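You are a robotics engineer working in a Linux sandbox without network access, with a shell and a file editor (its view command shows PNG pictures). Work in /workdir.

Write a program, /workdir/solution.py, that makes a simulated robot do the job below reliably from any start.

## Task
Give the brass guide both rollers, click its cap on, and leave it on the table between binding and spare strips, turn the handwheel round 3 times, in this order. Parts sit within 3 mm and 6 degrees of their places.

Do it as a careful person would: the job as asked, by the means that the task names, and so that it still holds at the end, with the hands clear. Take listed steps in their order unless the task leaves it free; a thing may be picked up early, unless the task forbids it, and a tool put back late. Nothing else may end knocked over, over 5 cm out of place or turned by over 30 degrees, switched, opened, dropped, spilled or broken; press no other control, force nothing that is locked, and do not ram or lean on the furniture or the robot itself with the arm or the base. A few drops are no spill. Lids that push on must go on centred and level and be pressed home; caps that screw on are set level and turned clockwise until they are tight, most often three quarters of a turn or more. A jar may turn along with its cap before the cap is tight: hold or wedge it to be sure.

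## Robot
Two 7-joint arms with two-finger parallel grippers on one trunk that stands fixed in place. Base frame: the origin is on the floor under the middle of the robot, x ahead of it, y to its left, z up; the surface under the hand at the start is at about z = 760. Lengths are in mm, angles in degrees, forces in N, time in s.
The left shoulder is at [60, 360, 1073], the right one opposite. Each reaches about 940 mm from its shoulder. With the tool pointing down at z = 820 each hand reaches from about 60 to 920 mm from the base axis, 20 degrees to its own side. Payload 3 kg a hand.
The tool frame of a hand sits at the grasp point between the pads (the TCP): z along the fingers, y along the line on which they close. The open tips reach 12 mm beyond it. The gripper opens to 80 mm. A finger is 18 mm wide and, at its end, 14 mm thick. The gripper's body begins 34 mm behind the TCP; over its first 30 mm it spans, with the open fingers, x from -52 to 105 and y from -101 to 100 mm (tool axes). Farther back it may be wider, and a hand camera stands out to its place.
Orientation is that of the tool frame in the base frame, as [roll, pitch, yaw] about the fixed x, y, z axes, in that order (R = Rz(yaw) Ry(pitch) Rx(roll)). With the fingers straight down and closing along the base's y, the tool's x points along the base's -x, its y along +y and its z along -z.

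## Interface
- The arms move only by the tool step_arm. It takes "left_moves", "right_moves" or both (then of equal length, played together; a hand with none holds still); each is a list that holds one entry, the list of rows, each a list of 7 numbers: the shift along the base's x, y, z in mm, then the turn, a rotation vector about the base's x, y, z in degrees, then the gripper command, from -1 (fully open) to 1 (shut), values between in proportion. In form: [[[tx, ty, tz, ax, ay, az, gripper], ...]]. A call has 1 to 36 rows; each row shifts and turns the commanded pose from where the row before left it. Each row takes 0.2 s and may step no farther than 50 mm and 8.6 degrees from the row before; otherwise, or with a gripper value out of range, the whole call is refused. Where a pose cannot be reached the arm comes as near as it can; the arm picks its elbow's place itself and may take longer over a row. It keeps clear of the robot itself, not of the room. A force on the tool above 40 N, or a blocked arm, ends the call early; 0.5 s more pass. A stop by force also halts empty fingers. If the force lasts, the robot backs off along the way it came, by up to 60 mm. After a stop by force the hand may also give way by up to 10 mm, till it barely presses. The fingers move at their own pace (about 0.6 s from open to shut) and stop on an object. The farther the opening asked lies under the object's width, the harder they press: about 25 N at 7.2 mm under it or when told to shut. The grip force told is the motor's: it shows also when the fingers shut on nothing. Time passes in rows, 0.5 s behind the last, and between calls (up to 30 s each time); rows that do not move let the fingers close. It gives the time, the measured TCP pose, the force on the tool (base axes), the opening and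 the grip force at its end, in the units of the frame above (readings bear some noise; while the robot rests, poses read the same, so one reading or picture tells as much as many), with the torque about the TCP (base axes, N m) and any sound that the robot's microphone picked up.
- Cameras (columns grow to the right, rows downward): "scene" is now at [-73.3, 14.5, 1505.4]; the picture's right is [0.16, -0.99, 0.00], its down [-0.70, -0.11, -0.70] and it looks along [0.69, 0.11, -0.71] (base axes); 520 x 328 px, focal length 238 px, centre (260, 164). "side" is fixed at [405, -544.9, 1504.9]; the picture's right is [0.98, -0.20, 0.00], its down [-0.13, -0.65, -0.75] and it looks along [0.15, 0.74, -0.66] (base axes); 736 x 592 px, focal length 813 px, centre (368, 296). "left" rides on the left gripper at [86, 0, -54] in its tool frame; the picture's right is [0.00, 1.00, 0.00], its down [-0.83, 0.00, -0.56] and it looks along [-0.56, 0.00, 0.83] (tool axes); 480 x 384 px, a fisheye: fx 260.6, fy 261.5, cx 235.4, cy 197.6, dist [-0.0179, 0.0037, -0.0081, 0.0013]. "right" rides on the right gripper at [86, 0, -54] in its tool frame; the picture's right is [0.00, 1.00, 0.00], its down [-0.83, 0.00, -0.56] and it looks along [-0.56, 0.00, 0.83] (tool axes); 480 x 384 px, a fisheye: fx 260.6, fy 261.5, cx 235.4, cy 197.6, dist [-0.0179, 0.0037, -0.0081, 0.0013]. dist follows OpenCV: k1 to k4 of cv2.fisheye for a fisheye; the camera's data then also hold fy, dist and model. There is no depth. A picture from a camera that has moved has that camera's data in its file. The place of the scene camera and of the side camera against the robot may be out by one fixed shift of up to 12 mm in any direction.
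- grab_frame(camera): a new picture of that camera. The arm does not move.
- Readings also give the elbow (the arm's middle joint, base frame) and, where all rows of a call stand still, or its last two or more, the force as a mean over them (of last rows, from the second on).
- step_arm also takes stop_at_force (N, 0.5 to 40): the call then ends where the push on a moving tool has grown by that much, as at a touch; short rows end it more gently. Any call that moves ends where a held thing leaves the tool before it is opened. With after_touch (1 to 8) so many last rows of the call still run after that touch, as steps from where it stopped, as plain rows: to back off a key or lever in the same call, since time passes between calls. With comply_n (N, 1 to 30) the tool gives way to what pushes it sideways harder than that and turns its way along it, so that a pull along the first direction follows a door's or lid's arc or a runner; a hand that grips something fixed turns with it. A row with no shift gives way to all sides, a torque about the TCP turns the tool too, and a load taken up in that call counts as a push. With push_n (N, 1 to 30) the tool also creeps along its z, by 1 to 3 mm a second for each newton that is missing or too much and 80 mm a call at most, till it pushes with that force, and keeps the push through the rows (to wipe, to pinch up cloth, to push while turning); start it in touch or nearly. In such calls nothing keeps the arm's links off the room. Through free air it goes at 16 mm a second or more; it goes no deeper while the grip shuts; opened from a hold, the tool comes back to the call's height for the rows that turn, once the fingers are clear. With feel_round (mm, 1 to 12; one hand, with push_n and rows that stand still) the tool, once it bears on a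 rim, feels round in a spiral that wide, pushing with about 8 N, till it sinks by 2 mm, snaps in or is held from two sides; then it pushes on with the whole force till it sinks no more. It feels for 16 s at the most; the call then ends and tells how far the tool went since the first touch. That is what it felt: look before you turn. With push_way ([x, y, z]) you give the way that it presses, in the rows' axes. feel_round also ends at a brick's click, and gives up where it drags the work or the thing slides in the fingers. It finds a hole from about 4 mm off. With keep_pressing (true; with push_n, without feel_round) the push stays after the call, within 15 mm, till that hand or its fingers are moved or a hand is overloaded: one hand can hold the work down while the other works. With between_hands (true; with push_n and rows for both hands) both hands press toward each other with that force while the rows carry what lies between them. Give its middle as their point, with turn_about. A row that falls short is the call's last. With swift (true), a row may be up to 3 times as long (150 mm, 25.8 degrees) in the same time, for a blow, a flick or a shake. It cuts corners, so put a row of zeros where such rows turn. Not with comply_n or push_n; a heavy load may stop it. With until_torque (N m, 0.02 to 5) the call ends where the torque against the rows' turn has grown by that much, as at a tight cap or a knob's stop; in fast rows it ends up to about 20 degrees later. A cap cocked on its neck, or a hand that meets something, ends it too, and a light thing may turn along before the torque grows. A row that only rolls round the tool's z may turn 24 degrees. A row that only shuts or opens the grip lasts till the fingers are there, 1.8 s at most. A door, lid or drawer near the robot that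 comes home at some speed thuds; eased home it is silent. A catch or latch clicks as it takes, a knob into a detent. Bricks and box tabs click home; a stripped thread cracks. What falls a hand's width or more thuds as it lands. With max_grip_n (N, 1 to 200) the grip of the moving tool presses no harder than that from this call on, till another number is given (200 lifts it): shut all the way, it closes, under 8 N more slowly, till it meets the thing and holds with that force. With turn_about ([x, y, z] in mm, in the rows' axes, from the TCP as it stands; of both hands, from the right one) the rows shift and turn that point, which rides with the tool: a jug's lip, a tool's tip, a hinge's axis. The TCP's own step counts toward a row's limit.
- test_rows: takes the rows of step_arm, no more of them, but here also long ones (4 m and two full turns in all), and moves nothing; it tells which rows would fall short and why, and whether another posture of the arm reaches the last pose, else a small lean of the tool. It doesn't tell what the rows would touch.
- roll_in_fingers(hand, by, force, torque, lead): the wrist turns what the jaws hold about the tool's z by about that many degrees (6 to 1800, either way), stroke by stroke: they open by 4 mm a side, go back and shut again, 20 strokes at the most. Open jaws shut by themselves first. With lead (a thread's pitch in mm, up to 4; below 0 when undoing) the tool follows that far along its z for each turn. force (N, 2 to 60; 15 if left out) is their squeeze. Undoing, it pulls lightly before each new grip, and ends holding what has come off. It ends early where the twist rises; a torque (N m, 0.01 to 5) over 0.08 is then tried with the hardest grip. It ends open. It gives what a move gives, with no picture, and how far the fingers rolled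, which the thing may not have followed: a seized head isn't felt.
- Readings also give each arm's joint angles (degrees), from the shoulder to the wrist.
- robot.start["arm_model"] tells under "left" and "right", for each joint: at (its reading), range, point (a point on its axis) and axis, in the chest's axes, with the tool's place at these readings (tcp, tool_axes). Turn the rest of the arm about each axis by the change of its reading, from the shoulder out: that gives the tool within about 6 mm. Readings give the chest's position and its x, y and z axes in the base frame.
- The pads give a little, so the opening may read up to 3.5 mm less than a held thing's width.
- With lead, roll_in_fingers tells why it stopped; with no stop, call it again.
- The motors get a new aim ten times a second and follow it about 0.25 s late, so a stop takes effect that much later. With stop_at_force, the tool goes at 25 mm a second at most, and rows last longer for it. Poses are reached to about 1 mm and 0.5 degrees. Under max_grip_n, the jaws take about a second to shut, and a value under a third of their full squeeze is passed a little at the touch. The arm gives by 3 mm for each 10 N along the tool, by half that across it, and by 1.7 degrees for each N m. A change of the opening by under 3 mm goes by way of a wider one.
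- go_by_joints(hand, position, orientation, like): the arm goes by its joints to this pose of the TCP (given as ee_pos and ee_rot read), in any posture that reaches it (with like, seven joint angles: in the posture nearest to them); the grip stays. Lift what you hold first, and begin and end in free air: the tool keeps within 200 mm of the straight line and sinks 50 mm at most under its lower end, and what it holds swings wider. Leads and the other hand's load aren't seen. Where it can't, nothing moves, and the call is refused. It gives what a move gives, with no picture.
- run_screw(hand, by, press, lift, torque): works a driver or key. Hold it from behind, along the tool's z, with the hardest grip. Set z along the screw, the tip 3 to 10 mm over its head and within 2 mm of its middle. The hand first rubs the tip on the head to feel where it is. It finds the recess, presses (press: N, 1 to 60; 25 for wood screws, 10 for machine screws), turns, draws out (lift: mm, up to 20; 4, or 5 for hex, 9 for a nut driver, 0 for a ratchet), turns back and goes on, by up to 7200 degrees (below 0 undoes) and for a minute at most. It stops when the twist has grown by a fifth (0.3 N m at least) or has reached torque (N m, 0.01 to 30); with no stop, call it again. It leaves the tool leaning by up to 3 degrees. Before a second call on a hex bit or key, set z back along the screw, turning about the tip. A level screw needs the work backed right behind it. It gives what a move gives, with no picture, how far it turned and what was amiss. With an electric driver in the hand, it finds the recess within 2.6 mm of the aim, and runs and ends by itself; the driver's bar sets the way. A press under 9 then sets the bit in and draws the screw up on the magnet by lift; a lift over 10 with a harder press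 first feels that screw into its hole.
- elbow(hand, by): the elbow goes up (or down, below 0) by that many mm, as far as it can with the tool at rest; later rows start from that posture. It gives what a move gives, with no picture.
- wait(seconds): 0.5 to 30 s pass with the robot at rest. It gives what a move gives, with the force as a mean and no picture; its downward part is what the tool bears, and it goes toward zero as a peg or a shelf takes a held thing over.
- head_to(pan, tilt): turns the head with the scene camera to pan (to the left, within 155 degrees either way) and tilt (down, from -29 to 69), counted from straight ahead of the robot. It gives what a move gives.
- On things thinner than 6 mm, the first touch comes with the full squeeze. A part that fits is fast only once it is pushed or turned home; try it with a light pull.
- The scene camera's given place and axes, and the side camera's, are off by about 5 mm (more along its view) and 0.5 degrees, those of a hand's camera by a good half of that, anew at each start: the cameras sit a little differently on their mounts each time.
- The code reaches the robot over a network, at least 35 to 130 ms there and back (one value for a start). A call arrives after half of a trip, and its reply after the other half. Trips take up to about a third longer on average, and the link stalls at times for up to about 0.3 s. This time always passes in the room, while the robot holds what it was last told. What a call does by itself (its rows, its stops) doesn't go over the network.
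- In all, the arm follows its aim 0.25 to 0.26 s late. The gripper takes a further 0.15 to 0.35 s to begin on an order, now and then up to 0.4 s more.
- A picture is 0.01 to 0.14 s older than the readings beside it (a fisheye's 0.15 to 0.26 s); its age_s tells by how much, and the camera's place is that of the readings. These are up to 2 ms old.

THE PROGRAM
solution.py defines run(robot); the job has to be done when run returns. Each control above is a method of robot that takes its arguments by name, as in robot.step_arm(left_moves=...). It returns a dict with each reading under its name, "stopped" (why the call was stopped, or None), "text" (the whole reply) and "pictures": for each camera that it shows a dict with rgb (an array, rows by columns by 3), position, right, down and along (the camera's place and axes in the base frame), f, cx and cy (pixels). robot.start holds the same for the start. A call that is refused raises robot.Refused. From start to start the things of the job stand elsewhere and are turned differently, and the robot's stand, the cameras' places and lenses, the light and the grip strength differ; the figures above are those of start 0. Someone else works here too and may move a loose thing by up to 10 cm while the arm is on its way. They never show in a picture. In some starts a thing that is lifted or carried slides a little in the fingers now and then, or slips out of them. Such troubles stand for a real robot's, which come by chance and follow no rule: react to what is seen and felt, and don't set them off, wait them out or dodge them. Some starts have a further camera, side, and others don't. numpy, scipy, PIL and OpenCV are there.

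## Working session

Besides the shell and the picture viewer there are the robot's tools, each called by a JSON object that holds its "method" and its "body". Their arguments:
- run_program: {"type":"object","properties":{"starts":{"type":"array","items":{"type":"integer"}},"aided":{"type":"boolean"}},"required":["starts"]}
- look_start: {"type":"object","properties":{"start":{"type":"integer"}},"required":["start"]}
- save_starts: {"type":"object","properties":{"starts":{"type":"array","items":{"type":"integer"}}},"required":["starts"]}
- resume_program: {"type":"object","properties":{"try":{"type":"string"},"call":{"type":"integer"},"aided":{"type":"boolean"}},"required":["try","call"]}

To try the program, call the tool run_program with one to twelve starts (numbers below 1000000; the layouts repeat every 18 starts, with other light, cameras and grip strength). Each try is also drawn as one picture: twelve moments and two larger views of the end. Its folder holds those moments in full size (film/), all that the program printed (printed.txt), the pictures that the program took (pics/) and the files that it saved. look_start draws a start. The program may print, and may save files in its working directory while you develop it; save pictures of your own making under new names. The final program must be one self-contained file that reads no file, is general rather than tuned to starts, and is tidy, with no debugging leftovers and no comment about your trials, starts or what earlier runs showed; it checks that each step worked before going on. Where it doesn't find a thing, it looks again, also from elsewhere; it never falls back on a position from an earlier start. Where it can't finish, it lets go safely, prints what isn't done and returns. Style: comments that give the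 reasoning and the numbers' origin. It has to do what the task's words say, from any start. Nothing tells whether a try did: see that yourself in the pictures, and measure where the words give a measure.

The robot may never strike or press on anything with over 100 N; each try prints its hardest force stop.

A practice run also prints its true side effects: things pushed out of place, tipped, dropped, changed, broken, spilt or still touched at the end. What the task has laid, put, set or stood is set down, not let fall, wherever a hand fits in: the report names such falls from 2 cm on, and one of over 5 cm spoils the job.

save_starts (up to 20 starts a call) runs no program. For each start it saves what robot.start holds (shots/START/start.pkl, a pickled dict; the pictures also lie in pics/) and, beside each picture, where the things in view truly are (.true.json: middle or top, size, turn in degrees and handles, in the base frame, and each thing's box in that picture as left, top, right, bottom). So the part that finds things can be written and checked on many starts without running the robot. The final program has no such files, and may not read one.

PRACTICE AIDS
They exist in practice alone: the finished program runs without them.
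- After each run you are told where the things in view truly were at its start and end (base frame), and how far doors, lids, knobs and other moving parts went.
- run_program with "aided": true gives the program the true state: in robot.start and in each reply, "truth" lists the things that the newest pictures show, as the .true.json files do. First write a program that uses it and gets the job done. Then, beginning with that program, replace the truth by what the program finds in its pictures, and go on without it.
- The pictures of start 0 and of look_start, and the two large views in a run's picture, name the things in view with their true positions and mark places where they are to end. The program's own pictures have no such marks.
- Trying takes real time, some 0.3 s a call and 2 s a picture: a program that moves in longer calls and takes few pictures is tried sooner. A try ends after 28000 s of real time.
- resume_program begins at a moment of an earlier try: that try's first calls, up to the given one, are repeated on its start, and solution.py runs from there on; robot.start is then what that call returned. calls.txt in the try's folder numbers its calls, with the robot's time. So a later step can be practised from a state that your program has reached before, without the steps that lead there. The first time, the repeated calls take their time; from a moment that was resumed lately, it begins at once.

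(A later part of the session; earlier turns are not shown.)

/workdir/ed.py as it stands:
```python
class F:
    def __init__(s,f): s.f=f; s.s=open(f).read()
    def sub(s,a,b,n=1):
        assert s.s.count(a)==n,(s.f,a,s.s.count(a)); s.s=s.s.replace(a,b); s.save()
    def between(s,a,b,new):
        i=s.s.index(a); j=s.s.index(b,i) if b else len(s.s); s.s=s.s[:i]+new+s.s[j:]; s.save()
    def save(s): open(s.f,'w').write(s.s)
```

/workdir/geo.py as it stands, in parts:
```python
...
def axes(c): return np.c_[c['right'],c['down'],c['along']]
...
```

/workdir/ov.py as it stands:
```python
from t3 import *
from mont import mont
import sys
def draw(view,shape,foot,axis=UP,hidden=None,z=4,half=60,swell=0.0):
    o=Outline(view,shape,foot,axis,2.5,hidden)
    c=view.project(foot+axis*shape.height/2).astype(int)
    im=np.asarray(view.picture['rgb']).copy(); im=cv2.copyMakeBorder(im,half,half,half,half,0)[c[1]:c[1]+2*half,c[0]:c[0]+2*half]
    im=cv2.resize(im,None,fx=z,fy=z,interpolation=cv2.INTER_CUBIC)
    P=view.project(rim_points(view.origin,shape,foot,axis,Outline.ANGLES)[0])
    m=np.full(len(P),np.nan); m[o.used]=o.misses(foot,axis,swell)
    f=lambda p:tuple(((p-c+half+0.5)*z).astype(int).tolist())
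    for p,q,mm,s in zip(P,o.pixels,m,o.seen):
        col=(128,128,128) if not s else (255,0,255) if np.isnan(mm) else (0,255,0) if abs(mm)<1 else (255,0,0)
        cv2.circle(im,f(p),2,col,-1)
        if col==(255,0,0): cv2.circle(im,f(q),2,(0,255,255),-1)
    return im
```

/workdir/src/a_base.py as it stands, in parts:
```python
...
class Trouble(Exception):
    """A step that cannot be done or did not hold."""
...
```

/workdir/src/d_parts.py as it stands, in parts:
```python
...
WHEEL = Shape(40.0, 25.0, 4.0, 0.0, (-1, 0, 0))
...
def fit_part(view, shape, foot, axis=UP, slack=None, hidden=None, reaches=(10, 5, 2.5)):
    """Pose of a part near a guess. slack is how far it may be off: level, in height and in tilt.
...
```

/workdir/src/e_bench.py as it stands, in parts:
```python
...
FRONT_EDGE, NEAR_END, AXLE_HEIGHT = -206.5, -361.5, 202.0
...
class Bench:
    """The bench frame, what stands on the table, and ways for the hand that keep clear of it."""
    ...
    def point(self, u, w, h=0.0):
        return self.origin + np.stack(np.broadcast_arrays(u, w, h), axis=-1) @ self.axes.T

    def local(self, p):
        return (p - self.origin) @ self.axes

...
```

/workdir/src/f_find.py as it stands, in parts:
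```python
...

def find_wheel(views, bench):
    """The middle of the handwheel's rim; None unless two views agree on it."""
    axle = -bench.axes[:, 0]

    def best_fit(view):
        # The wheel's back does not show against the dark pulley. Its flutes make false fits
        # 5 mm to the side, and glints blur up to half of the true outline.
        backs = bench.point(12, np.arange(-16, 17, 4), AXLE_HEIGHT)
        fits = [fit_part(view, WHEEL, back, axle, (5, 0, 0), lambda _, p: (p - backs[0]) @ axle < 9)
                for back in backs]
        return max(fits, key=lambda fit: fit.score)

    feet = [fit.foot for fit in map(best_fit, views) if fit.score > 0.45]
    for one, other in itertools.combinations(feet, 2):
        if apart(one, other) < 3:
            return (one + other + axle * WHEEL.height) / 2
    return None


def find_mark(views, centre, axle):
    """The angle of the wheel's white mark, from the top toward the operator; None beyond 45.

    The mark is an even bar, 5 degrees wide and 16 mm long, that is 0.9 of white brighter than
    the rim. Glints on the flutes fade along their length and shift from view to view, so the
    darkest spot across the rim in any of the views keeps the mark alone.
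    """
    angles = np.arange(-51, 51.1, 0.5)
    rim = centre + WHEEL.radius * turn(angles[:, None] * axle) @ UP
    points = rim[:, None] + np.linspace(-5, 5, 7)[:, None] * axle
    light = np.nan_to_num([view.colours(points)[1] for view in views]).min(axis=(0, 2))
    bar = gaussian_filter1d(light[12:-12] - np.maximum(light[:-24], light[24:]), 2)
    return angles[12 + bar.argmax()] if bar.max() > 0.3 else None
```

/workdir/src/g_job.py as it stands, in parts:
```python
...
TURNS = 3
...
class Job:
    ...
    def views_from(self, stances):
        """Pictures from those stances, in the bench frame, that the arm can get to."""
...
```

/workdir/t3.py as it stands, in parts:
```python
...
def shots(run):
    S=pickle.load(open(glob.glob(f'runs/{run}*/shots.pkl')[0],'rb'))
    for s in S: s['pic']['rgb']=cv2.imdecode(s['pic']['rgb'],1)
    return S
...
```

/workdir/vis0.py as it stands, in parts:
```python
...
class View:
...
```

```bash
cd /workdir && sed -n 330,620p src/g_job.py
```

```text
        kind, guide = self.load.kind, self.guide
        home = CAP_SEAT if kind == "cap" else seat(guide.level)
        for _ in range(5):
            lean = self.hand.stance[4]
            tips = self.hand.position[2] - tips_below_tcp(lean) - self.load_pose()[0][2] + [HOVER, home]
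            stance, cost = self.best_stance(guide.foot, tips, lean, OPENING[kind], guide)
            if not np.isfinite(cost):
                raise Trouble("the hand has no room at the guide")
            self.travel(self.stance_for_load(stance, guide.foot + HOVER * UP))
            view = self.look()
            guide = self.sight(guide, view, self.check_load(view))
            if apart(guide.foot, stance) > 10:
                continue
            self.hand.go(self.stance_for_load(stance, guide.foot + OVER_PIN * UP))
            view = self.look()
            guide = self.sight(guide, view, self.check_load(view))
            if apart(guide.foot, self.load_pose()[0]) < 2.5:
                break
        else:
            raise Trouble(f"the {kind} could not be brought over the pin")
        self.hand.heard = ""
        self.hand.go(self.stance_for_load(stance, guide.foot + (PIN_TOP + 3) * UP))
        for force in (3.0, 6.0):
            if self.load_height() > home + 1:
                self.hand.sink(self.stance_for_load(stance, guide.foot + (home - 2) * UP), 1.0, force)
        if kind == "cap":
            self.click_cap()
        elif self.load_height() > home + 1:
            self.hand.press(8)
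        # Sliding in the fingers can make a part seem 8 mm higher than it is. A roller that is so
        # far down the pin cannot but seat, and a cap that has clicked is home.
        if self.load_height() > home + (8 if kind == "roller" or "snap" in self.hand.heard else 2.5):
            raise Trouble(f"the {kind} did not go down the pin")
        self.let_go()
        seated = guide._replace(level=guide.level + 1)
        self.parts = [seated if other is guide else other for other in self.parts]
        if self.sight(seated, self.look()).level != seated.level:
            raise Trouble(f"the {kind} is not on the guide")

    def place_guide(self):
        """Carry the guide by its cap, which proves the click, and stand it in its place by touch."""
        self.pick(self.guide, self.place._replace(part=self.guide))
        stance, _, spot = self.stance_at_goal(self.place, "guide", self.hand.stance[4])
        # Should it slip on the way, it lands on bare table and not on the strips.
        for turned, end in ((self.hand.stance, self.load.source), (stance, spot)):
            in_lane = self.bench.point(self.bench.local(end[:3])[0], LANE, CARRY)
            try:
                self.travel(self.stance_for_load(turned, in_lane))
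            except NoWay:
                continue
        self.travel(self.stance_for_load(stance, spot + CARRY * UP))
        self.check_load(self.look())
        if not self.hand.land(self.stance_for_load(stance, spot)):
            raise Trouble("the guide did not meet the table")
        self.let_go()
        self.parts.append(Part("guide", spot, 3, 0))
        self.sight(self.guide, self.look())

    def tip_cap(self, cap, axis):
        """Take a toppled cap with one lean and set it down with another, on the table's bare front.

        The leans span 70 degrees, and from under 30 degrees off upright the cap falls on its open
        end. Failing that, it is laid with its closed end to the front, where the wrist has room.
        """
        def options(foot, yaws):
            plans = [self.best_stance(foot, (CARRY + 2, 1), lean, OPENING["cap"], cap, np.array([yaw]))
                     for yaw in yaws for lean in (*LEANS, 45)]
            return [(stance, cost) for stance, cost in plans if np.isfinite(cost)]

        def merit(plan):
            (take, cost), (give, later) = plan
            # Shutting squares a lying cap with the pads, by its side or by its ends.
            squared = heading(take[3] + 90 * np.round((bearing(axis) - take[3]) / 90))
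            rotation = attitude(*give[3:]) @ attitude(*take[3:]).T
            _, back, up = rotation @ (axis if axis[2] < -0.5 else squared) @ self.bench.axes
            return (2 + up if up > 0.87 else -back - abs(up) if abs(up) < 0.45 else -9) - (cost + later) / 300

        yaws = bearing(axis) - self.bench.yaw + np.add.outer([0, -20, 20], [0, 90, 180, 270]).ravel()
        gives = [option for u in (-130, -60)
                 for option in options(self.bench.point(u, LANE + 15), range(0, 360, 30))]
        plans = list(itertools.product(options(cap.foot, yaws), gives))
        if not plans:
            raise Trouble("the hand has no room at the toppled cap")
        (take, _), (give, _) = max(plans, key=merit)
        self.hand.open_to(OPENING["cap"])
        self.travel(take, cap)
        self.lift(cap, *take[3:])
        self.travel(give)
        self.hand.land(give - [0, 0, CARRY, 0, 0])
        self.let_go()

    def stand_cap_up(self):
        """After a fall the cap may lie on its side or stand on its head; see that it stands upright."""
        for _ in range(5):
            foot = self.loose("cap")[0].foot
            # From 50 mm aside the camera still has the cap in view, and the hand is off the machine.
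            sides = self.views_from(
                (*self.bench.local(foot + 50 * heading(self.bench.yaw + yaw))[:2], 85, yaw, lean)
                for lean in (0, -15) for yaw in (90, 150, 30, 210, 120, 180, 60))
            foot, axis = find_cap_axis(list(itertools.islice(sides, 3)), foot)
            if axis[2] > 0.5:
                self.cap_in_doubt = False
                return
            # Gripped nearer its closed end, the open end sticks out and meets the table first.
            self.parts = [self.guide, Part("cap", at_height(foot + 3 * axis, 0), 0, 0)]
            self.tip_cap(self.parts[1], axis)
            self.survey()
        raise Trouble("the cap does not stay upright")

    def recover(self):
        """Empty the hand without dropping anything, and lift it clear of the parts."""
        hand = self.hand
        # Any trouble in the cap's step may have toppled it, or may come from its lying toppled.
        self.cap_in_doubt |= self.steps_done == 1
        if self.load:
            hand.follow([], rest=3)     # fingers that have lost their load take 0.6 s to shut
        if self.load and hand.width > 8 and self.load.kind != "guide":
            try:
                source = self.load.source
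                hand.rise(max(0.0, HOVER - self.load_height()))
                self.travel(self.stance_for_load(source, source[:3] + CARRY * UP))
            except Trouble:
                pass
        if self.load and hand.width > 8:
            hand.land(self.stance_for_load(hand.stance, at_height(self.load_pose()[0], 0)))
        if hand.grip > 0.9:
            hand.open_to(hand.width + 14)
        self.load, self.parts = None, []
        hand.rise(max(0.0, TABLE_Z + OVER_PIN + 25 - hand.stance[2]))

    def next_guide_step(self):
        """Do whichever step is next by what lies on the table; False when none is left."""
        if not self.all_found():
            self.survey()
        guide = self.guide
        self.steps_done = max(0, guide.level - 1)
        if self.mount is None and self.calibrations < 2:
            self.calibrate_camera()
            self.survey()
        elif guide.level == 2 and self.cap_in_doubt:
            self.stand_cap_up()
        elif guide.level < 3:
            part = min(self.loose("roller" if guide.level < 2 else "cap"),
                       key=lambda part: apart(part.foot, guide.foot))
            self.pick(part, Goal([guide.foot], (HOVER + 2, seat(guide.level)), guide))
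            self.put_on_pin()
        elif self.place is None:
            self.place = self.find_place()
        elif min(apart(guide.foot, spot) for spot in self.place.spots) > 6:
            self.place_guide()
        else:
            self.steps_done = 3
            return False
        return True

    def build_and_place(self):
        """After any trouble the hand is emptied and the table looked over anew."""
        for setbacks in range(SETBACKS):
            try:
                if setbacks:
                    self.recover()
                while self.next_guide_step():
                    pass
                return
            except Trouble as trouble:
                print(f"Setback: {trouble}.")
        raise Trouble("there were too many setbacks")

    # The handwheel.

    def measure_wheel(self):
        """The middle of the wheel's rim and the angle of its mark, seen from above its face."""
        views = []
        for view in self.views_from([(-72, 10, 235, 0, 42), (-72, -30, 235, 0, 42), (-60, -10, 260, 0, 40),
                                     (-66, -50, 250, 0, 42)]):
            views.append(view)
            centre = find_wheel(views, self.bench) if len(views) > 1 else None
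            if centre is not None:
                return centre, find_mark(views, centre, -self.bench.axes[:, 0])
        raise Trouble("the handwheel is not to be seen")

    def wheel_poses(self, centre, rolls, offs):
        """Positions and axes of the hand, rolled about the axle and some way off it.

        The TCP keeps 3.5 mm toward the wheel's face, so that the tips stay off the pulley.
        """
        axle, (rolls, offs) = -self.bench.axes[:, 0], np.broadcast_arrays(np.atleast_1d(rolls), offs)
        spin = turn(rolls[:, None] * axle)
        return centre + 3.5 * axle + offs[:, None] * (spin @ UP), spin @ attitude(self.bench.yaw, WHEEL_LEAN)

    def at_wheel(self, centre):
        """The hand's roll about the axle, and its distance from it."""
        axle = -self.bench.axes[:, 0]
        return (turn_between(attitude(self.bench.yaw, WHEEL_LEAN), self.hand.rotation) @ axle,
                np.linalg.norm(np.cross(self.hand.position - centre, axle)))

    def leave_wheel(self, centre):
        """Open, draw the fingers out along the radius, and roll the hand back to the top."""
        self.hand.open_to(FULL_OPENING)
        roll, off = self.at_wheel(centre)
        self.hand.glide([*zip(*self.wheel_poses(centre, roll, steps(off, CLEAR, 10))),
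                         *zip(*self.wheel_poses(centre, steps(roll, 0, 6), CLEAR))])

    def stroke_wheel(self, centre, angle):
        """Turn the wheel by an angle in strokes, top toward the operator as the machine runs.

        The wheel is as wide as the jaws open, so they pinch it along a chord.
        """
        hand, around = self.hand, Bench(self.bench.origin, self.bench.yaw)
        around.tall = [box for box in self.bench.tall if box != WHEEL_BOX]
        rolls = np.arange(0.0, 131.0, 5.0)
        room = np.min([around.room(*self.wheel_poses(centre, rolls, off), FULL_OPENING)
                       for off in (PINCH, CLEAR)], axis=(0, 2))
        longest = rolls[max(0, np.argmin(np.r_[room > 0, False]) - 1)]
        if longest < 45:
            raise NoWay("the hand has no room at the handwheel")
        strokes = int(np.ceil(angle / (longest - LAG)))
        self.travel(stance_at(self.wheel_poses(centre, 0.0, CLEAR + 15)[0][0], self.bench.yaw, WHEEL_LEAN))
        hand.go(hand.stance - [0, 0, 15, 0, 0])
        for _ in range(strokes):
            hand.follow(zip(*self.wheel_poses(centre, 0.0, steps(CLEAR, PINCH, 3))), rest=1, stop_at_force=5)
            # A finger that stops more than 8 mm short has landed on the rim, not beside it.
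            if self.at_wheel(centre)[1] < PINCH + 8:
                hand.shut(15)
                start = self.at_wheel(centre)[0]
                # The pads stand 75 mm apart on the chord; under 60 they have missed the wheel.
                if hand.width > 60:
                    arc = steps(0, angle / strokes + LAG, 6)
                    hand.follow(zip(*self.wheel_poses(centre, arc, PINCH)), rest=1)
                    self.turned += self.at_wheel(centre)[0] - start - LAG
            self.leave_wheel(centre)
        hand.rise(15)

    def turn_wheel(self):
        """Turn the wheel lap by lap, counting by the hand and correcting by the mark."""
        self.hand.open_to(FULL_OPENING)
        centre, zero = self.measure_wheel()
        for lap in range(1, TURNS + 1):
            # Ending 10 degrees past the lap leaves room for the errors of count and mark.
            least = 0.0
            for _ in range(8):
                try:
                    self.stroke_wheel(centre, max(least, 360 * lap + 10 - self.turned))
                except Trouble as trouble:
                    print(f"Setback: {trouble}.")
                    if self.at_wheel(centre)[1] < CLEAR + 5:
                        self.leave_wheel(centre)
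                centre, mark = self.measure_wheel()
                if zero is not None and mark is None:
                    least = 70.0        # less than the 90 degrees over which the mark shows
                    continue
                least = 0.0
                if zero is not None:
                    # The wheel can slip behind the hand, but it cannot run ahead of it.
                    self.turned -= (self.turned + 30 - mark + zero) % 360 - 30
                if self.turned > 360 * lap + (3 if lap == TURNS else -20):
                    break
            else:
                raise Trouble("the handwheel does not follow the hand")
        self.steps_done = len(STEPS)

    def withdraw(self):
        """Let go of everything and wait over the table's front."""
        if abs(self.hand.rotation[2, 1]) > 0.1:
            # Rolled round the wheel, the hand is safest where it is.
            self.hand.open_to(FULL_OPENING)
        elif self.bench:
            self.recover()
            self.hand.rise(40)
            self.travel(stance_at(self.bench.point(-60, -200, 300), self.bench.yaw + 90, 0))


def run(robot):
    job = Job(robot)
    try:
        job.park_right_arm()
        job.find_table()
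        job.build_and_place()
        job.turn_wheel()
    except (Trouble, robot.Refused) as trouble:
        print(f"Stopped: {trouble}.")
    try:
        job.withdraw()
    except Trouble as trouble:
        print(f"The hand stays where it is: {trouble}.")
    left = STEPS[job.steps_done:]
    print(f"Not done: {'; '.join(left)}." if left else "Done.")
```

```bash
cd /workdir && cat t22.py | head -60; ls runs | awk -F_ '{print $1}' | uniq -c; grep -h "^wheel" runs/02[2-6]_*/log.txt | head -0; for d in runs/02[0-6]_*; do if [ -f $d/log.txt ]; then echo -n "$d: "; grep "^wheel" $d/log.txt | sed -e 's/wheel (array(\[//' -e 's/, 962. *\]), np.float64(/ m/' -e 's/)) / t/' | cut -c1-30 | tr '\n' '|'; echo; fi; done
```

```text
# offline: views and plans for a toppled cap all over the near end of the table
import sys; AA=sys.argv[1:]; sys.argv=sys.argv[:1]
from plan import *
class Stop(Exception): pass
for n in map(int,AA):
    j=job(n); g=j.guide._replace(level=2); cap0=j.loose('cap')[0]; print('layout',n,j.bench.origin[:2])
    for f in (0,0.35,0.7):
        foot=cap0.foot*(1-f)+g.foot*f; j.parts=[g,Part('cap',foot,0,0)]; j.hand.width=30
        yl=[(y,l) for l in (0,-15) for y in (90,150,30,210,120,180,60)]
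        st=np.array([stance_at(at_height(foot+50*heading(45.+y),85),45+y,l) for y,l in yl])
        ok=j.bench.room(*poses_of(st),30,j.boxes()).min(1)>0; o=f'  {j.bench.local(foot)[:2].round()} views {np.array(yl)[ok][:3,0]} '
        for axis in [*heading(45.+np.arange(0,360,45)),-UP]:
            T=[]; j.hand.open_to=lambda w:0; j.lift=lambda *a:0; j.hand.land=lambda s:0; j.let_go=lambda:0; j.travel=lambda s,b=None:T.append(s)
            try:
                j.tip_cap(j.parts[1],axis); a=attitude(*T[1][3:])@attitude(*T[0][3:]).T@axis@j.bench.axes
                o+=f' {T[0][4]:.0f}>{T[1][4]:.0f}'+(f'U{T[1][3]-45:.0f}' if a[2]>.87 else f'L{-a[1]:.1f}')
            except Trouble: o+=' X'
        print(o,flush=True)
      1 002
      1 003
      1 004
      1 005
      1 006
      1 007
      1 008
      3 009
      1 010
      1 011
      1 012
      6 013
      2 014
      1 015
      1 016
      1 017
      6 018
      6 019
      8 020
      6 021
      2 022
      4 023
      4 024
      3 025
      6 026
runs/020_start118: 661.26,  17.3  m0.0 t0.0|660.96,  17.24 m13.0 t378.4298|661.22,  17.2  m9.5 t737.86225|661.09,  17.22 m9.5 t1097.6663|
runs/020_start119: 695.42, -18.11 m0.0 t0.0|694.84, -17.39 m4.5 t377.82628|695.52, -18.26 m10.5 t737.1285|695.26, -18.12 m4.0 t1098.1242|
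runs/020_start120: 661.03, -53.58 m-0.5 t0.0|661.67, -53.99 m12.0 t378.7173|661.49, -53.91 m11.0 t739.2036|661.43, -54.08 m10.5 t1099.135|
runs/020_start121: 661.17,  16.77 m-0.5 t0.0|661.09,  16.49 m12.5 t378.8968|661.27,  16.69 m14.0 t739.1784|661.18,  16.64 m12.5 t1098.642|
runs/020_start122: 661.04,  16.98 m0.0 t0.0|660.5 ,  16.95 m12.5 t378.7216|660.72,  16.72 m10.0 t738.6859|660.59,  16.74 m11.5 t1098.962|
runs/020_start123: 696.32,  53.13 m0.5 t0.0|695.94,  53.33 m6.0 t378.20669|695.75,  53.06 m9.5 t738.19943|696.09,  53.14 m9.5 t1097.7646|
runs/020_start124: 730.23,  17.   m0.0 t0.0|730.39,  17.09 m11.0 t378.2540|730.6 ,  16.95 m15.0 t737.1397|730.89,  16.78 m9.0 t1098.0318|
runs/020_start125: 659.84,  88.07 m-0.5 t0.0|659.75,  88.64 m8.5 t378.47670|659.94,  88.38 m5.0 t736.88045|659.87,  88.4  m6.5 t1097.2624|
runs/021_start126: 696.28, -18.02 m0.0 t0.0|696.45, -17.87 m14.0 t370.2482|696.45, -17.89 m14.0 t730.2473|696.41, -17.83 m14.0 t1090.168|
runs/021_start127: 732.58, -53.41 m0.5 t0.0|732.36, -53.16 m11.5 t370.7067|732.27, -53.31 m10.5 t730.7395|732.63, -53.19 m10.0 t1090.085|
runs/021_start128: 696.02, -18.3  m-1.0 t0.0|696.21, -18.78 m13.0 t370.0387|696.04, -18.35 m13.0 t730.4842|696.  , -18.61 m11.5 t1090.620|
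runs/021_start129: 660.99, -54.3  m-0.5 t0.0|661.39, -54.73 m16.0 t371.1845|661.  , -54.62 m13.5 t731.0306|660.91, -54.34 m14.0 t1091.011|
runs/021_start130: 659.38, -53.48 m-0.5 t0.0|659.41, -53.37 m5.0 t369.64320|659.55, -53.74 m9.5 t729.54843|659.39, -53.47 m9.0 t1090.5626|
runs/021_start131: 660.34, -53.77 m0.0 t0.0|660.68, -54.2  m15.0 t371.1852|660.63, -54.28 m13.5 t730.8627|660.69, -54.1  m12.5 t1090.732|
runs/022_start127: 732.07, -53.15 m0.0 t0.0|732.54, -53.19, 962.  ]), None|732.19, -53.15 m11.0 t370.4063|732.22, -53.33 m10.0 t730.0536|732.34, -53.26 m9.5 t1090.2628|
runs/022_start131: 660.7 , -54.39 m0.0 t0.0|660.57, -54.49, 962.  ]), None|660.62, -54.74 m13.0 t370.1476|660.49, -54.36 m14.5 t730.9107|660.4 , -54.34 m14.5 t1090.379|
runs/023_start126: 
runs/023_start128: 
runs/023_start129: 
runs/023_start130: 
runs/024_start126: 
runs/024_start128: 
runs/024_start129: 
runs/024_start131: 
runs/025_start117: 
runs/025_start125: 
runs/025_start126: 
runs/026_start132: 731.76, -53.12 m-0.5 t0.0|731.81, -53.13 m14.0 t370.6299|731.9 , -53.21 m13.5 t730.3808|731.47, -53.06 m14.0 t1090.240|
runs/026_start133: 729.67,  87.86 m-0.5 t0.0|730.64,  87.91 m5.0 t368.49453|730.27,  87.98 m11.0 t729.7080|730.63,  87.8  m8.5 t1089.8263|
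runs/026_start134: 695.15, -18.31 m-0.5 t0.0|695.45, -18.41 m12.0 t370.0710|695.31, -18.25 m8.0 t729.91628|695.2 , -18.03 m12.0 t1090.636|
runs/026_start135: 766.35, -18.87 m-0.5 t0.0|766.32, -19.2  m12.5 t370.4200|766.17, -18.86 m14.0 t730.7178|766.3 , -18.97 m13.0 t1090.349|
runs/026_start136: 658.52,  20.14 m-6.0 t0.0|661.05,  16.84 m12.0 t366.8364|660.6 ,  17.02 m1.0 t730.41273|660.83,  16.98 m2.5 t1090.6918|
runs/026_start137: 697.25, -18.97 m0.5 t0.0|696.63, -18.77 m13.5 t370.9066|697.03, -18.79 m15.0 t731.1803|696.41, -18.65 m13.0 t1090.178|
```

```bash
cd /workdir && cat xlib.py | head -50; grep -l find_wheel t*.py; ls runs/026_start136
```

```text
import numpy as np, pickle, cv2
from scipy.spatial.transform import Rotation as Rot
def rotm(e): return Rot.from_euler('xyz',e,degrees=True).as_matrix()
def rv(v): return Rot.from_rotvec(v,degrees=True).as_matrix()
def unit(v): v=np.asarray(v,float); return v/np.linalg.norm(v)
def frame(z,x):
    z=unit(z); x=np.asarray(x,float); x=unit(x-z*(x@z)); return np.c_[x,np.cross(z,x),z]
class X:
    def __init__(s,robot):
        s.r=robot; s.last=robot.start; s.g={'left':-1,'right':-1}; s.shots=[]
        s.cmd={h:s.pose(h) for h in s.g}
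    def pose(s,h): return np.array(s.last[h+'_ee_pos'],float),rotm(s.last[h+'_ee_rot'])
    def rep(s,h,tag=''):
        p,R=s.cmd[h]; p1,R1=s.pose(h)
        print(tag,h[0],np.round(p1,1),'e',np.round(p1-p,1),np.round(Rot.from_matrix(R1@R.T).as_rotvec(degrees=True),1),s.last['stopped'] or '','q',np.round(s.last[h+'_joint angles']).astype(int),'F',s.last[h+'_force'],'w',s.last[h+'_width'],s.last['t'])
    def move(s,h,p,R=None,step=40,hold=0,**kw):
        p0,R0=s.cmd[h]
        if R is None: R=R0
        p=np.asarray(p,float)
        d=p-p0; r=Rot.from_matrix(R@R0.T).as_rotvec(degrees=True)
        n=int(max(1,np.ceil(np.linalg.norm(d)/step),np.ceil(np.linalg.norm(r)/8)))
        rows=[[*(d/n),*(r/n),s.g[h]]]*n+[[0]*6+[s.g[h]]]*hold
        rows=[[float(v) for v in r] for r in rows]
        s.last=s.r.step_arm(**{h+'_moves':[rows]},**kw)
        s.cmd[h]=(p,R); s.rep(h)
        if s.last['stopped']: s.cmd[h]=s.pose(h)
        return s.last
    def grip(s,h,g,**kw):
        s.g[h]=g
        s.last=s.r.step_arm(**{h+'_moves':[[[0,0,0,0,0,0,g]]]},**kw)
        s.rep(h,'grip %.1f'%s.last[h+'_grip_force'])
    def snap(s,cam):
        r=s.r.grab_frame(camera=cam); s.shots.append((s.last,r)); pickle.dump(s.shots,open('shots.pkl','wb')); return r
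U=unit([1,1,0]); W=unit([1,-1,0]); Z=np.array([0,0,1.])
t18.py
calls.txt
film
film.png
log.txt
pics
printed.txt
shots.pkl
solution.py
```

```bash
cd /workdir && cat t18.py | head -40; cat > t23.py <<'EOF'
# offline: wheel fits per view
import sys,glob,pickle,os
src=''.join(open(f).read() for f in sorted(glob.glob('src/*.py')))
exec(src)
np.set_printoptions(precision=2,suppress=True,linewidth=200)
def load(d):
    S=pickle.load(open(d+'/shots.pkl','rb')); out=[]
    for s in S:
        if s['tag']!='measure_wheel': continue
        pic=dict(s['pic'],rgb=cv2.imdecode(s['pic']['rgb'],1))
        out.append((View(pic,s['mount']),Bench(*s['bench'][:2]),s['t']))
    return out
if __name__=='__main__':
  for d in sys.argv[1:]:
    for view,bench,t in load(d):
        axle=-bench.axes[:,0]; backs=bench.point(12,np.arange(-16,17,4),AXLE_HEIGHT)
        fits=[fit_part(view,WHEEL,b,axle,(5,0,0),lambda _,p:(p-backs[0])@axle<9) for b in backs]
        print(d[-3:],round(t),' '.join(f"{bench.local(f.foot)[0]:.0f},{bench.local(f.foot)[1]:.1f}:{f.score:.2f}" for f in fits))
EOF
python t23.py runs/026_start136 runs/026_start133
```

```text
from ov import *
sys.argv=sys.argv[:1]
from t8 import tparts
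import os
for d in sorted(glob.glob('runs/01[3-8]*')):
    if not os.path.exists(d+'/shots.pkl'): continue
    run=d[5:]; S=shots(run); n=int(run.split('start')[1]); B=tparts(n)[1]
    ks=[k for k,s in enumerate(S) if s['tag']=='measure_wheel']; o=[]
    for k in ks[:8:2]:
        if k+1>=len(S): break
        t=time.time(); c=find_wheel([View(S[j]['pic'],S[j]['mount']) for j in (k,k+1)],bench_of(S[k])); o.append(c is not None and B.local(c)[:2].round(1))
    print(run,o,round(time.time()-t,1))
136 251 12,-16.3:0.31 11,-13.8:0.21 13,-3.7:0.62 12,0.7:0.58 12,0.7:0.58 12,0.7:0.58 12,0.7:0.58 13,8.0:0.35 12,13.2:0.27
136 254 13,-11.6:0.42 13,-11.6:0.42 13,-11.6:0.42 12,1.3:0.69 12,1.3:0.69 12,1.3:0.69 12,1.3:0.69 13,8.0:0.50 13,6.8:0.50
136 258 12,-12.0:0.42 12,-6.6:0.58 12,-2.2:0.75 12,1.3:0.71 12,1.4:0.75 12,1.4:0.75 12,1.5:0.71 12,7.3:0.58 13,8.9:0.54
136 329 12,-16.6:0.27 13,-8.0:0.50 13,-2.8:0.58 12,0.4:0.54 12,0.5:0.58 12,0.5:0.54 13,7.2:0.31 13,7.3:0.42 13,16.5:0.38
136 332 12,-11.1:0.46 11,-11.2:0.39 12,-7.0:0.38 12,1.1:0.69 12,1.1:0.69 12,1.1:0.69 12,1.1:0.69 13,8.4:0.46 13,8.4:0.46
136 336 12,-11.0:0.25 12,-10.9:0.25 12,-1.5:0.71 12,1.3:0.79 12,1.2:0.75 12,1.3:0.71 12,4.3:0.75 12,5.8:0.71 12,7.3:0.67
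136 408 12,-21.6:0.43 12,-10.4:0.46 13,-3.9:0.62 12,0.7:0.65 12,0.7:0.65 12,0.8:0.65 12,7.8:0.35 12,7.8:0.42 12,17.0:0.19
136 410 13,-12.1:0.50 13,-12.0:0.50 13,-12.0:0.50 12,0.8:0.69 12,0.8:0.69 12,0.8:0.69 12,0.8:0.69 13,7.0:0.54 13,7.0:0.54
136 482 13,-19.4:0.42 12,-10.4:0.27 13,-4.8:0.50 12,0.8:0.62 12,0.8:0.62 12,0.8:0.62 13,7.8:0.46 13,7.9:0.50 13,10.8:0.35
136 484 12,-11.1:0.38 13,-11.1:0.46 12,-6.4:0.31 12,1.1:0.62 12,1.1:0.62 12,1.1:0.62 12,1.1:0.62 13,9.3:0.35 13,7.5:0.50
133 233 14,-17.3:0.31 13,-10.3:0.38 12,-0.2:0.58 12,0.1:0.58 12,0.1:0.54 12,0.1:0.54 12,8.4:0.38 12,8.1:0.46 13,11.8:0.27
133 236 13,-13.2:0.38 11,-13.2:0.36 12,-2.5:0.50 12,-0.8:0.69 12,-0.7:0.69 12,-0.7:0.69 12,1.3:0.50 13,4.5:0.50 13,4.8:0.46
133 308 13,-17.0:0.31 13,-6.7:0.62 13,-0.3:0.58 13,-0.2:0.58 13,-0.1:0.58 13,-0.1:0.54 13,6.2:0.62 13,6.3:0.62 14,12.6:0.35
133 310 13,-12.8:0.42 11,-12.7:0.42 13,-3.8:0.46 12,-0.0:0.65 12,-0.0:0.65 12,-0.0:0.65 12,-0.0:0.69 13,8.8:0.46 13,8.9:0.46
133 314 13,-12.8:0.33 13,-12.7:0.38 13,-1.5:0.62 13,-1.5:0.62 13,-1.2:0.62 13,0.4:0.83 13,3.5:0.71 13,3.6:0.71 13,6.8:0.62
133 382 11,-21.9:0.32 13,-9.1:0.38 13,-1.0:0.62 13,0.0:0.65 13,0.0:0.58 13,0.1:0.62 13,6.3:0.46 13,8.4:0.38 13,11.7:0.27
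133 384 11,-12.8:0.31 12,-12.9:0.43 12,-3.5:0.46 12,-0.3:0.69 12,-0.3:0.69 12,-0.3:0.69 12,-0.3:0.73 13,6.5:0.42 13,6.5:0.46
133 453 13,-9.5:0.38 13,-8.0:0.54 14,-2.4:0.38 13,0.3:0.69 13,0.3:0.65 13,0.3:0.65 13,6.2:0.38 13,7.7:0.38 14,6.7:0.38
133 456 13,-12.8:0.42 13,-12.7:0.46 12,-2.3:0.58 13,0.1:0.62 13,0.1:0.62 13,0.2:0.62 13,0.2:0.69 13,7.5:0.50 13,7.5:0.50
```

```bash
cd /workdir && nproc && cat > t24.py <<'EOF'
from t23 import *
from multiprocessing import Pool
def work(d):
    try: V=load(d)
    except Exception as e: return d,[]
    rows=[]
    for view,bench,t in V:
        axle=-bench.axes[:,0]; backs=bench.point(12,np.arange(-16,17,4),AXLE_HEIGHT)
        fits=[fit_part(view,WHEEL,b,axle,(5,0,0),lambda _,p:(p-backs[0])@axle<9) for b in backs]
        rows.append((t,np.array([[*bench.local(f.foot)[:2],f.score] for f in fits])))
    return d,rows
if __name__=='__main__':
    D=[d for d in sorted(glob.glob('runs/0*')) if os.path.exists(d+'/shots.pkl') and int(d[5:8])>=13 and int(d[5:8]) not in (23,24,25)]
    with Pool(4) as p: R=p.map(work,D)
    pickle.dump(R,open('wheelfits.pkl','wb'))
    print(len(R),sum(len(r) for _,r in R))
EOF
time python t24.py
```

```text
2
42 321
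real	1m12.279s
user	2m12.396s
sys	0m5.275s
```

```bash
cd /workdir && cat > t25.py <<'EOF'
import pickle,numpy as np,itertools
np.set_printoptions(precision=2,suppress=True,linewidth=200)
R=pickle.load(open('wheelfits.pkl','rb'))
T=[];Fa=[]
for d,rows in R:
    if not rows: continue
    allf=np.concatenate([r for _,r in rows])
    ws=np.arange(-10,10,.2); sc=[sum(max([0]+[f[2] for f in r if abs(f[1]-w)<1]) for _,r in rows) for w in ws]
    w0=ws[np.argmax(sc)]; w0=np.median(allf[abs(allf[:,1]-w0)<1.2,1])
    groups=[[rows[0]]]
    for r in rows[1:]:
        if r[0]-groups[-1][-1][0]<20: groups[-1].append(r)
        else: groups.append([r])
    o=''
    for g in groups:
        if len(g)<2: continue
        P=[(a[2]+b[2],(a[1]+b[1])/2-w0,min(a[2],b[2])) for a in g[0][1] for b in g[1][1] if np.hypot(*(a-b)[:2])<2]
        t=max([p for p in P if abs(p[1])<2],default=(0,0,0)); f=max([p for p in P if abs(p[1])>=2],default=(0,0,0))
        T.append(t);Fa.append(f)
        o+=f' | {t[0]:.2f}({t[1]:+.1f},{t[2]:.2f}) {f[0]:.2f}({f[1]:+.0f})'+('!!' if f[0]>t[0] else '')
    print(d[5:],f'{w0:+.1f}',o)
T=np.array(T);Fa=np.array(Fa); print(np.sort(T[:,0])[:15],np.sort(Fa[:,0])[-15:],np.sort(T[:,0]-Fa[:,0])[:15])
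EOF
python t25.py
```

```text
013_start100 -2.6  | 1.57(+0.1,0.71) 1.07(-4) | 1.71(-0.3,0.82) 0.82(+7) | 1.64(-0.1,0.82) 0.00(+0) | 1.71(-0.1,0.82) 0.00(+0)
013_start103 -3.0  | 1.64(-0.1,0.75) 0.79(+10) | 1.50(-0.0,0.75) 0.79(+10) | 1.46(+0.0,0.68) 1.04(-8) | 1.68(-0.2,0.79) 0.86(-9)
013_start104 -2.7  | 1.64(-0.1,0.82) 1.25(-4) | 1.64(-0.2,0.82) 1.21(-4) | 1.61(+0.2,0.75) 0.00(+0) | 1.46(+0.3,0.68) 0.68(+11)
013_start105 -2.7  | 1.71(-0.2,0.86) 1.07(+5) | 1.57(-0.2,0.71) 1.18(+4) | 1.46(-0.2,0.68) 1.25(+4) | 1.64(+0.2,0.82) 1.04(+7)
014_start106 +0.0  | 1.64(-0.1,0.79) 1.00(-3) | 1.54(+0.1,0.77) 1.16(+7) | 1.48(+0.4,0.71) 0.99(+8) | 1.46(-0.1,0.71) 0.93(+6)
018_start108 +0.2  | 1.35(+0.3,0.65) 0.69(-10) | 1.35(-0.0,0.65) 0.92(+7) | 1.54(-0.1,0.77) 0.81(+7) | 1.35(+0.2,0.65) 0.92(+7)
018_start110 +10.2  | 1.18(+0.3,0.54) 0.00(+0)
018_start111 -0.7  | 1.46(+0.0,0.73) 0.81(+8) | 1.35(-0.0,0.65) 0.77(-12) | 1.65(+0.1,0.81) 0.81(+8) | 1.54(-0.1,0.73) 0.77(-10)
018_start112 +2.5  | 1.39(+0.3,0.64) 1.04(+6) | 1.43(+0.0,0.71) 1.00(+5) | 1.39(-0.2,0.68) 1.07(-4) | 1.54(-0.2,0.75) 1.18(-3)
018_start113 +1.3  | 1.54(+0.2,0.65) 1.15(+6) | 1.23(-0.4,0.58) 1.00(+6) | 1.38(+0.2,0.69) 1.08(-8) | 1.54(+0.2,0.77) 1.12(-7)
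019_start109 +0.7  | 1.27(-0.0,0.62) 1.27(-5) | 1.46(-0.1,0.73) 1.08(+5) | 1.54(+0.1,0.73) 1.00(+7) | 1.65(+0.2,0.77) 1.19(-6)
019_start110 -0.3  | 1.19(-0.1,0.58) 1.16(+5) | 1.36(-0.1,0.62) 0.00(+0) | 1.50(+0.1,0.69) 0.00(+0) | 1.31(-0.1,0.62) 0.80(+9)
019_start114 +0.1  | 1.19(-0.3,0.54) 1.23(-6)!! | 1.23(-0.3,0.54) 0.96(+6) | 1.31(-0.1,0.58) 1.00(-6) | 1.38(+0.4,0.65) 1.00(-7)
019_start115 +2.6  | 1.56(-0.2,0.77) 1.25(-5) | 1.46(+0.0,0.71) 1.21(+7) | 1.64(+0.3,0.79) 1.04(-7) | 1.54(+0.1,0.75) 0.92(+7)
019_start116 +1.0  | 1.62(-0.1,0.73) 0.69(-14) | 1.58(-0.0,0.73) 1.23(-6) | 1.62(+0.1,0.77) 1.23(+5) | 1.46(+0.1,0.73) 0.96(+7)
019_start117 -0.7  | 1.48(-0.1,0.69) 1.23(-4) | 1.50(+0.1,0.65) 1.08(+7) | 1.64(-0.1,0.82) 1.08(+7) | 1.45(+0.1,0.68) 1.19(+6)
020_start118 -0.3  | 1.33(+0.2,0.65) 1.23(-4) | 1.42(-0.1,0.69) 0.97(+7) | 1.31(+0.1,0.58) 1.08(+6) | 1.50(-0.0,0.73) 0.92(+7)
020_start119 +0.3  | 1.38(+0.1,0.69) 1.19(+6) | 1.35(+0.1,0.62) 1.08(+6) | 1.54(+0.3,0.73) 1.12(+6) | 1.46(-0.0,0.69) 1.12(-7)
020_start120 +0.7  | 1.52(-0.6,0.71) 1.04(+6) | 1.56(+0.2,0.75) 1.21(+6) | 1.48(+0.1,0.71) 1.16(+6) | 1.52(+0.1,0.71) 0.77(-14)
020_start121 -0.1  | 1.65(-0.1,0.81) 1.23(-5) | 1.58(+0.2,0.77) 0.81(-17) | 1.62(+0.0,0.81) 0.73(-19) | 1.73(+0.0,0.85) 1.15(-4)
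020_start122 +1.5  | 1.49(+0.2,0.64) 1.08(+6) | 1.71(-0.0,0.86) 1.07(+5) | 1.54(+0.3,0.71) 1.04(+6) | 1.57(+0.2,0.79) 1.04(+5)
020_start123 +1.0  | 1.35(-0.0,0.62) 0.88(+6) | 1.57(-0.0,0.75) 1.00(+8) | 1.61(+0.1,0.71) 0.00(+0) | 1.36(+0.2,0.68) 1.27(+7)
020_start124 +1.0  | 1.43(-0.3,0.68) 1.33(-4) | 1.57(-0.2,0.79) 1.00(+5) | 1.46(+0.1,0.68) 1.23(-4) | 1.57(+0.4,0.71) 1.15(-7)
020_start125 +0.7  | 1.27(+0.3,0.62) 0.85(-11) | 1.38(-0.2,0.69) 0.81(-15) | 1.62(-0.0,0.77) 0.77(+8) | 1.50(+0.1,0.69) 0.92(+8)
021_start126 -0.8  | 1.50(+0.0,0.68) 1.00(-4) | 1.43(-0.0,0.68) 0.79(+8) | 1.36(+0.0,0.68) 1.04(+6) | 1.50(-0.1,0.75) 1.04(-4)
021_start127 -0.8  | 1.44(-0.2,0.65) 1.23(-5) | 1.46(-0.1,0.73) 1.04(+7) | 1.48(-0.1,0.71) 1.04(-4) | 1.58(+0.1,0.73) 1.04(+6)
021_start128 -0.5  | 1.32(-0.5,0.54) 1.00(+7) | 1.44(+0.1,0.65) 1.04(+7) | 1.35(+0.1,0.65) 1.23(-5) | 1.38(-0.2,0.69) 0.85(+7)
021_start129 +0.3  | 1.50(-0.0,0.73) 0.96(+7) | 1.50(+0.0,0.65) 1.00(+7) | 1.46(+0.2,0.69) 1.12(-4) | 1.42(-0.0,0.69) 0.96(+7)
021_start130 +0.2  | 1.50(-0.2,0.71) 1.12(+6) | 1.43(+0.0,0.68) 1.20(-5) | 1.46(+0.2,0.68) 0.92(+8) | 1.50(+0.1,0.68) 1.04(-2)
021_start131 +0.5  | 1.43(-0.3,0.68) 1.20(-5) | 1.37(-0.1,0.68) 1.37(-4) | 1.23(+0.1,0.54) 1.15(-5) | 1.44(-0.4,0.62) 1.24(-6)
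022_start127 -1.0  | 1.54(-0.3,0.77) 0.65(+11) | 1.62(+0.0,0.77) 1.08(+6) | 1.46(-0.3,0.69) 1.04(+6) | 1.54(-0.0,0.69) 0.77(-9) | 1.54(+0.0,0.73) 0.00(+0)
022_start131 +0.6  | 1.34(+0.2,0.61) 1.15(-5) | 1.33(+0.0,0.62) 1.16(+7) | 1.45(+0.2,0.68) 1.20(-4) | 1.52(-0.1,0.75) 0.00(+0) | 1.39(-0.2,0.68) 1.11(-5)
026_start132 +0.4  | 1.42(-0.0,0.65) 0.85(+7) | 1.35(-0.0,0.62) 1.08(-4) | 1.31(+0.2,0.62) 1.04(-4) | 1.38(-0.3,0.65) 1.08(+7)
026_start133 -0.0  | 1.27(-0.3,0.58) 0.00(+0) | 1.27(-0.0,0.58) 0.00(+0) | 1.38(-0.1,0.65) 0.92(+6) | 1.38(+0.3,0.69) 0.96(-2)
026_start134 -0.5  | 1.55(+0.0,0.69) 0.82(-10) | 1.52(+0.3,0.71) 0.92(-3) | 1.52(+0.1,0.68) 1.04(-9) | 1.38(-0.1,0.65) 1.00(-10)
026_start135 -1.1  | 1.43(-0.0,0.68) 0.00(+0) | 1.50(+0.2,0.71) 0.89(+8) | 1.36(-0.2,0.64) 1.00(-4) | 1.64(+0.0,0.79) 0.71(+14)
026_start136 +1.1  | 1.27(-0.1,0.58) 0.85(+7) | 1.27(-0.3,0.58) 0.88(+7) | 1.35(-0.3,0.65) 0.96(-12) | 1.23(-0.1,0.62) 1.00(+7)
026_start137 +0.5  | 1.35(+0.2,0.54) 0.65(-13) | 1.38(+0.2,0.62) 1.08(+6) | 1.54(+0.4,0.73) 1.12(-5) | 1.46(-0.1,0.73) 1.00(+7)
[1.18 1.19 1.19 1.23 1.23 1.23 1.23 1.27 1.27 1.27 1.27 1.27 1.27 1.31 1.31] [1.23 1.23 1.23 1.23 1.23 1.23 1.23 1.24 1.25 1.25 1.25 1.27 1.27 1.33 1.37] [-0.04  0.    0.    0.04  0.07  0.09  0.1   0.1   0.12  0.17  0.19  0.19  0.19  0.21  0.21]
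```

```bash
cd /workdir && cat > /tmp/e.py <<'EOF'
from ed import F
f=F('src/f_find.py')
s=open('src/f_find.py').read()
a=s.index('def find_wheel('); b=s.index('def find_mark(')
s=s[:a]+'''def find_wheel(views, bench):
    """The middle of the handwheel's rim, None unless two views agree on it, and whether it is sure."""
    axle, backs = -bench.axes[:, 0], bench.point(12, np.arange(-16, 17, 4), AXLE_HEIGHT)
    # The wheel's back does not show against the dark pulley, and glints blur up to half of its outline.
    rows = [[fit_part(view, WHEEL, back, axle, (5, 0, 0), lambda _, p: (p - backs[0]) @ axle < 9)
             for back in backs] for view in views]
    feet = np.array([[fit.foot for fit in row] for row in rows])
    scores = np.array([[fit.score for fit in row] for row in rows])
    # The flutes make false fits 4 to 7 mm to the side. These shift from view to view, so each fit
    # is rated by the best score that every view has within 1.5 mm of it.
    gaps = np.linalg.norm(feet.reshape(-1, 1, 1, 3) - feet, axis=-1)
    support = np.where(gaps < 1.5, scores, 0).max(axis=2).sum(axis=1)
    if support.max() <= 1:
        return None, False
    from_best = gaps[support.argmax()]
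    # A lead of 0.2 is five of the two dozen edge points that one view has.
    sure = support.max() > support[from_best.ravel() > 3].max(initial=0) + 0.2
    return np.median(feet[from_best < 1.5], axis=0) + axle * WHEEL.height / 2, sure


'''+s[b:]
open('src/f_find.py','w').write(s)
s=open('src/g_job.py').read()
old=s[s.index('        views = []\n        for view in self.views_from([(-72, 10'):s.index('    def wheel_poses')]
new='''        views, centre = [], None
        for view in self.views_from([(-72, 10, 235, 0, 42), (-72, -30, 235, 0, 42), (-60, -10, 260, 0, 40),
                                     (-66, -50, 250, 0, 42)]):
            views.append(view)
            centre, sure = find_wheel(views, self.bench)
            if sure:
                break
        if centre is None:
            raise Trouble("the handwheel is not to be seen")
        return centre, find_mark(views, centre, -self.bench.axes[:, 0])

'''
s=s.replace(old,new)
assert '(3 if lap == TURNS else -20)' in s
s=s.replace('(3 if lap == TURNS else -20)','(4 if lap == TURNS else -20)')
open('src/g_job.py','w').write(s)
EOF
PYTHONPATH=. python /tmp/e.py && cat > t26.py <<'EOF'
from t23 import *
from multiprocessing import Pool
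def work(d):
    try: V=load(d)
    except Exception as e: return ''
    if not V: return ''
    G=[[V[0]]]
    for v in V[1:]:
        if v[2]-G[-1][-1][2]<20: G[-1].append(v)
        else: G.append([v])
    o=d[5:]
    for g in G:
        b=g[0][1]
        for n in range(2,len(g)+1):
            c,sure=find_wheel([v[0] for v in g[:n]],b)
            if sure: break
        if len(g)>1:
            m=c is not None and find_mark([v[0] for v in g[:n]],c,-b.axes[:,0])
            o+=f' | {n}{"" if sure else "?"} {c is not None and b.local(c)[:2].round(1)} m{m}'
    return o
if __name__=='__main__':
    D=[d for d in sorted(glob.glob('runs/0*')) if os.path.exists(d+'/shots.pkl') and int(d[5:8])>=18 and int(d[5:8]) not in (23,24,25)]
    with Pool(2) as p:
        for o in p.imap(work,D):
            if o: print(o)
EOF
time python t26.py
```

```text
018_start108 | 2 [1.2 0.4] m0.0 | 2 [1.  0.2] m14.0 | 2 [1.2 0.2] m9.0 | 2 [0.9 0.2] m11.0
018_start110 | 2 [ 3.4 10.2] m-0.5
018_start111 | 2 [ 0.1 -0.7] m-0.5 | 2 [ 0.2 -0.7] m13.0 | 2 [ 0.2 -0.6] m8.5 | 2 [ 0.4 -0.7] m12.5
018_start112 | 2? [-1.9  3.6] m1.0 | 2 [-2.5  2.4] m12.5 | 2 [-2.3  2.5] m14.0 | 2 [-2.8  2.5] m11.5
018_start113 | 2 [-0.5  1.2] m0.0 | 2 [-0.3  1.2] m12.5 | 2 [-0.4  1.4] m9.5 | 2 [-0.6  1.3] m8.5
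019_start109 | 3 [-0.3  0.9] m0.0 | 2 [-0.4  0.7] m16.0 | 2 [0.4 1.1] m9.0 | 2 [-0.   1.2] m6.0
019_start110 | 3 [ 1.4 -0.5] m0.0 | 2 [ 1.2 -0.4] m12.0 | 2 [ 1.2 -0.3] m14.5 | 2 [ 1.  -0.3] m13.5
019_start114 | 3 [ 1.2 -0.2] m0.0 | 2 [1.7 0. ] m11.5 | 2 [ 1.4 -0.5] m13.5 | 2 [1.2 0.1] m15.5
019_start115 | 2 [-0.7  2.4] m-0.5 | 2 [-0.7  2.7] m11.0 | 2 [-0.8  2.9] m7.5 | 2 [-0.6  2.7] m9.0
019_start116 | 2 [-0.9  0.8] m0.0 | 2 [-0.5  1.1] m8.0 | 2 [-0.7  1.2] m12.0 | 2 [-0.7  1.2] m10.5
019_start117 | 2 [-1.2 -0.6] m0.0 | 2 [-1.2 -0.6] m13.0 | 2 [-1.4 -0.8] m13.5 | 2 [-1.5 -0.5] m13.0
020_start118 | 3 [-1.1 -0.3] m0.0 | 2 [-1.2 -0.4] m13.0 | 2 [-1.1 -0.3] m9.5 | 2 [-1.1 -0.3] m9.5
020_start119 | 2? [-1.2  0.2] m0.0 | 2 [-1.3  0.3] m5.5 | 2 [-1.   0.3] m10.5 | 2 [-1.1  0.2] m4.0
020_start120 | 2 [0.4 0.3] m-0.5 | 2 [0.4 0.9] m12.0 | 2 [0.5 0.7] m11.0 | 2 [0.2 0.7] m10.0
020_start121 | 2 [-0.5 -0.2] m-0.5 | 2 [-0.4  0.2] m12.5 | 2 [-0.2 -0.1] m14.0 | 2 [-0.2 -0.1] m12.5
020_start122 | 2 [-1.2  1.9] m0.5 | 2 [-1.6  1.5] m12.5 | 2 [-1.6  1.8] m10.0 | 2 [-1.7  1.7] m11.5
020_start123 | 2 [-1.3  1. ] m0.0 | 2 [-1.4  1. ] m6.5 | 2 [-1.8  1.1] m9.5 | 2? [-1.4  1.2] m9.5
020_start124 | 2? [-1.9  0.9] m0.0 | 2 [-1.9  1. ] m11.5 | 2 [-1.5  0.9] m14.5 | 2 [-1.1  1.3] m9.0
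020_start125 | 2 [-0.5  0.8] m-0.5 | 2 [-0.1  0.5] m9.0 | 2 [-0.2  0.7] m5.0 | 2 [-0.3  0.6] m6.5
021_start126 | 2 [-2.9 -0.7] m0.0 | 2 [-2.5 -0.8] m14.0 | 2 [-2.5 -0.8] m14.0 | 2 [-2.5 -0.9] m14.0
021_start127 | 2 [-1.1 -0.9] m0.0 | 2 [-1.2 -1. ] m11.0 | 2 [-1.4 -0.9] m10.5 | 2 [-0.9 -0.8] m10.0
021_start128 | 2 [-1.2 -0.7] m-0.5 | 2 [-1.2 -0.5] m13.0 | 2? [-1.2 -0.6] m13.5 | 2 [-1.2 -0.5] m12.0
021_start129 | 2 [0.6 0.2] m-0.5 | 2 [0.6 0.3] m15.5 | 2 [0.5 0.7] m13.5 | 2 [0.7 0.3] m14.0
021_start130 | 2 [-1.6 -0. ] m-0.5 | 2 [-1.6 -0. ] m5.0 | 2 [-1.5  0.4] m10.0 | 2 [-1.5  0. ] m9.0
021_start131 | 2 [-1.3  0.2] m0.0 | 3? [-1.6  0.5] m14.5 | 3 [-1.5  0.6] m13.5 | 3 [-1.3  0.5] m12.0
022_start127 | 2 [-0.9 -1.6] m-0.5 | 2 [-0.4 -1. ] mNone | 2 [-0.6 -1. ] m11.5 | 2 [-0.8 -1. ] m10.0 | 2 [-0.6 -1.1] m9.5
022_start131 | 3 [-1.4  1. ] m0.5 | 2? [-1.4  0.9] mNone | 2 [-1.7  0.3] m12.0 | 2 [-1.7  0.3] m14.0 | 2 [-1.5  0.2] m14.5
026_start132 | 2 [0.  0.5] m0.0 | 2 [-0.   0.5] m14.0 | 2 [0.1 0.6] m14.0 | 2 [-0.1  0.2] m14.0
026_start133 | 2 [-0.3 -0. ] m0.5 | 2 [ 0.  -0.1] m4.5 | 2 [-0.2 -0.3] m11.0 | 2 [0.1 0.2] m8.0
026_start134 | 2 [-1.4 -0.5] m0.0 | 2 [-1.2 -0.2] m12.0 | 2 [-1.1 -0.5] m8.0 | 2 [-1.1 -0.7] m12.0
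026_start135 | 2 [-1.6 -1.1] m-0.5 | 2 [-1.7 -0.7] m13.0 | 2 [-1.8 -1.4] m14.0 | 2 [-1.6 -1.2] m12.5
026_start136 | 2 [-0.5  1. ] m0.0 | 2 [-0.5  1.1] m12.0 | 2 [-0.5  0.8] m1.0 | 2 [-0.5  1.1] m2.5
026_start137 | 2 [-0.6  0.5] m-0.5 | 2 [-0.9  0.8] m14.0 | 2 [-0.8  0.5] m14.0 | 2 [-0.9  0.4] m13.0
real	1m6.783s
user	2m5.773s
sys	0m2.347s
```

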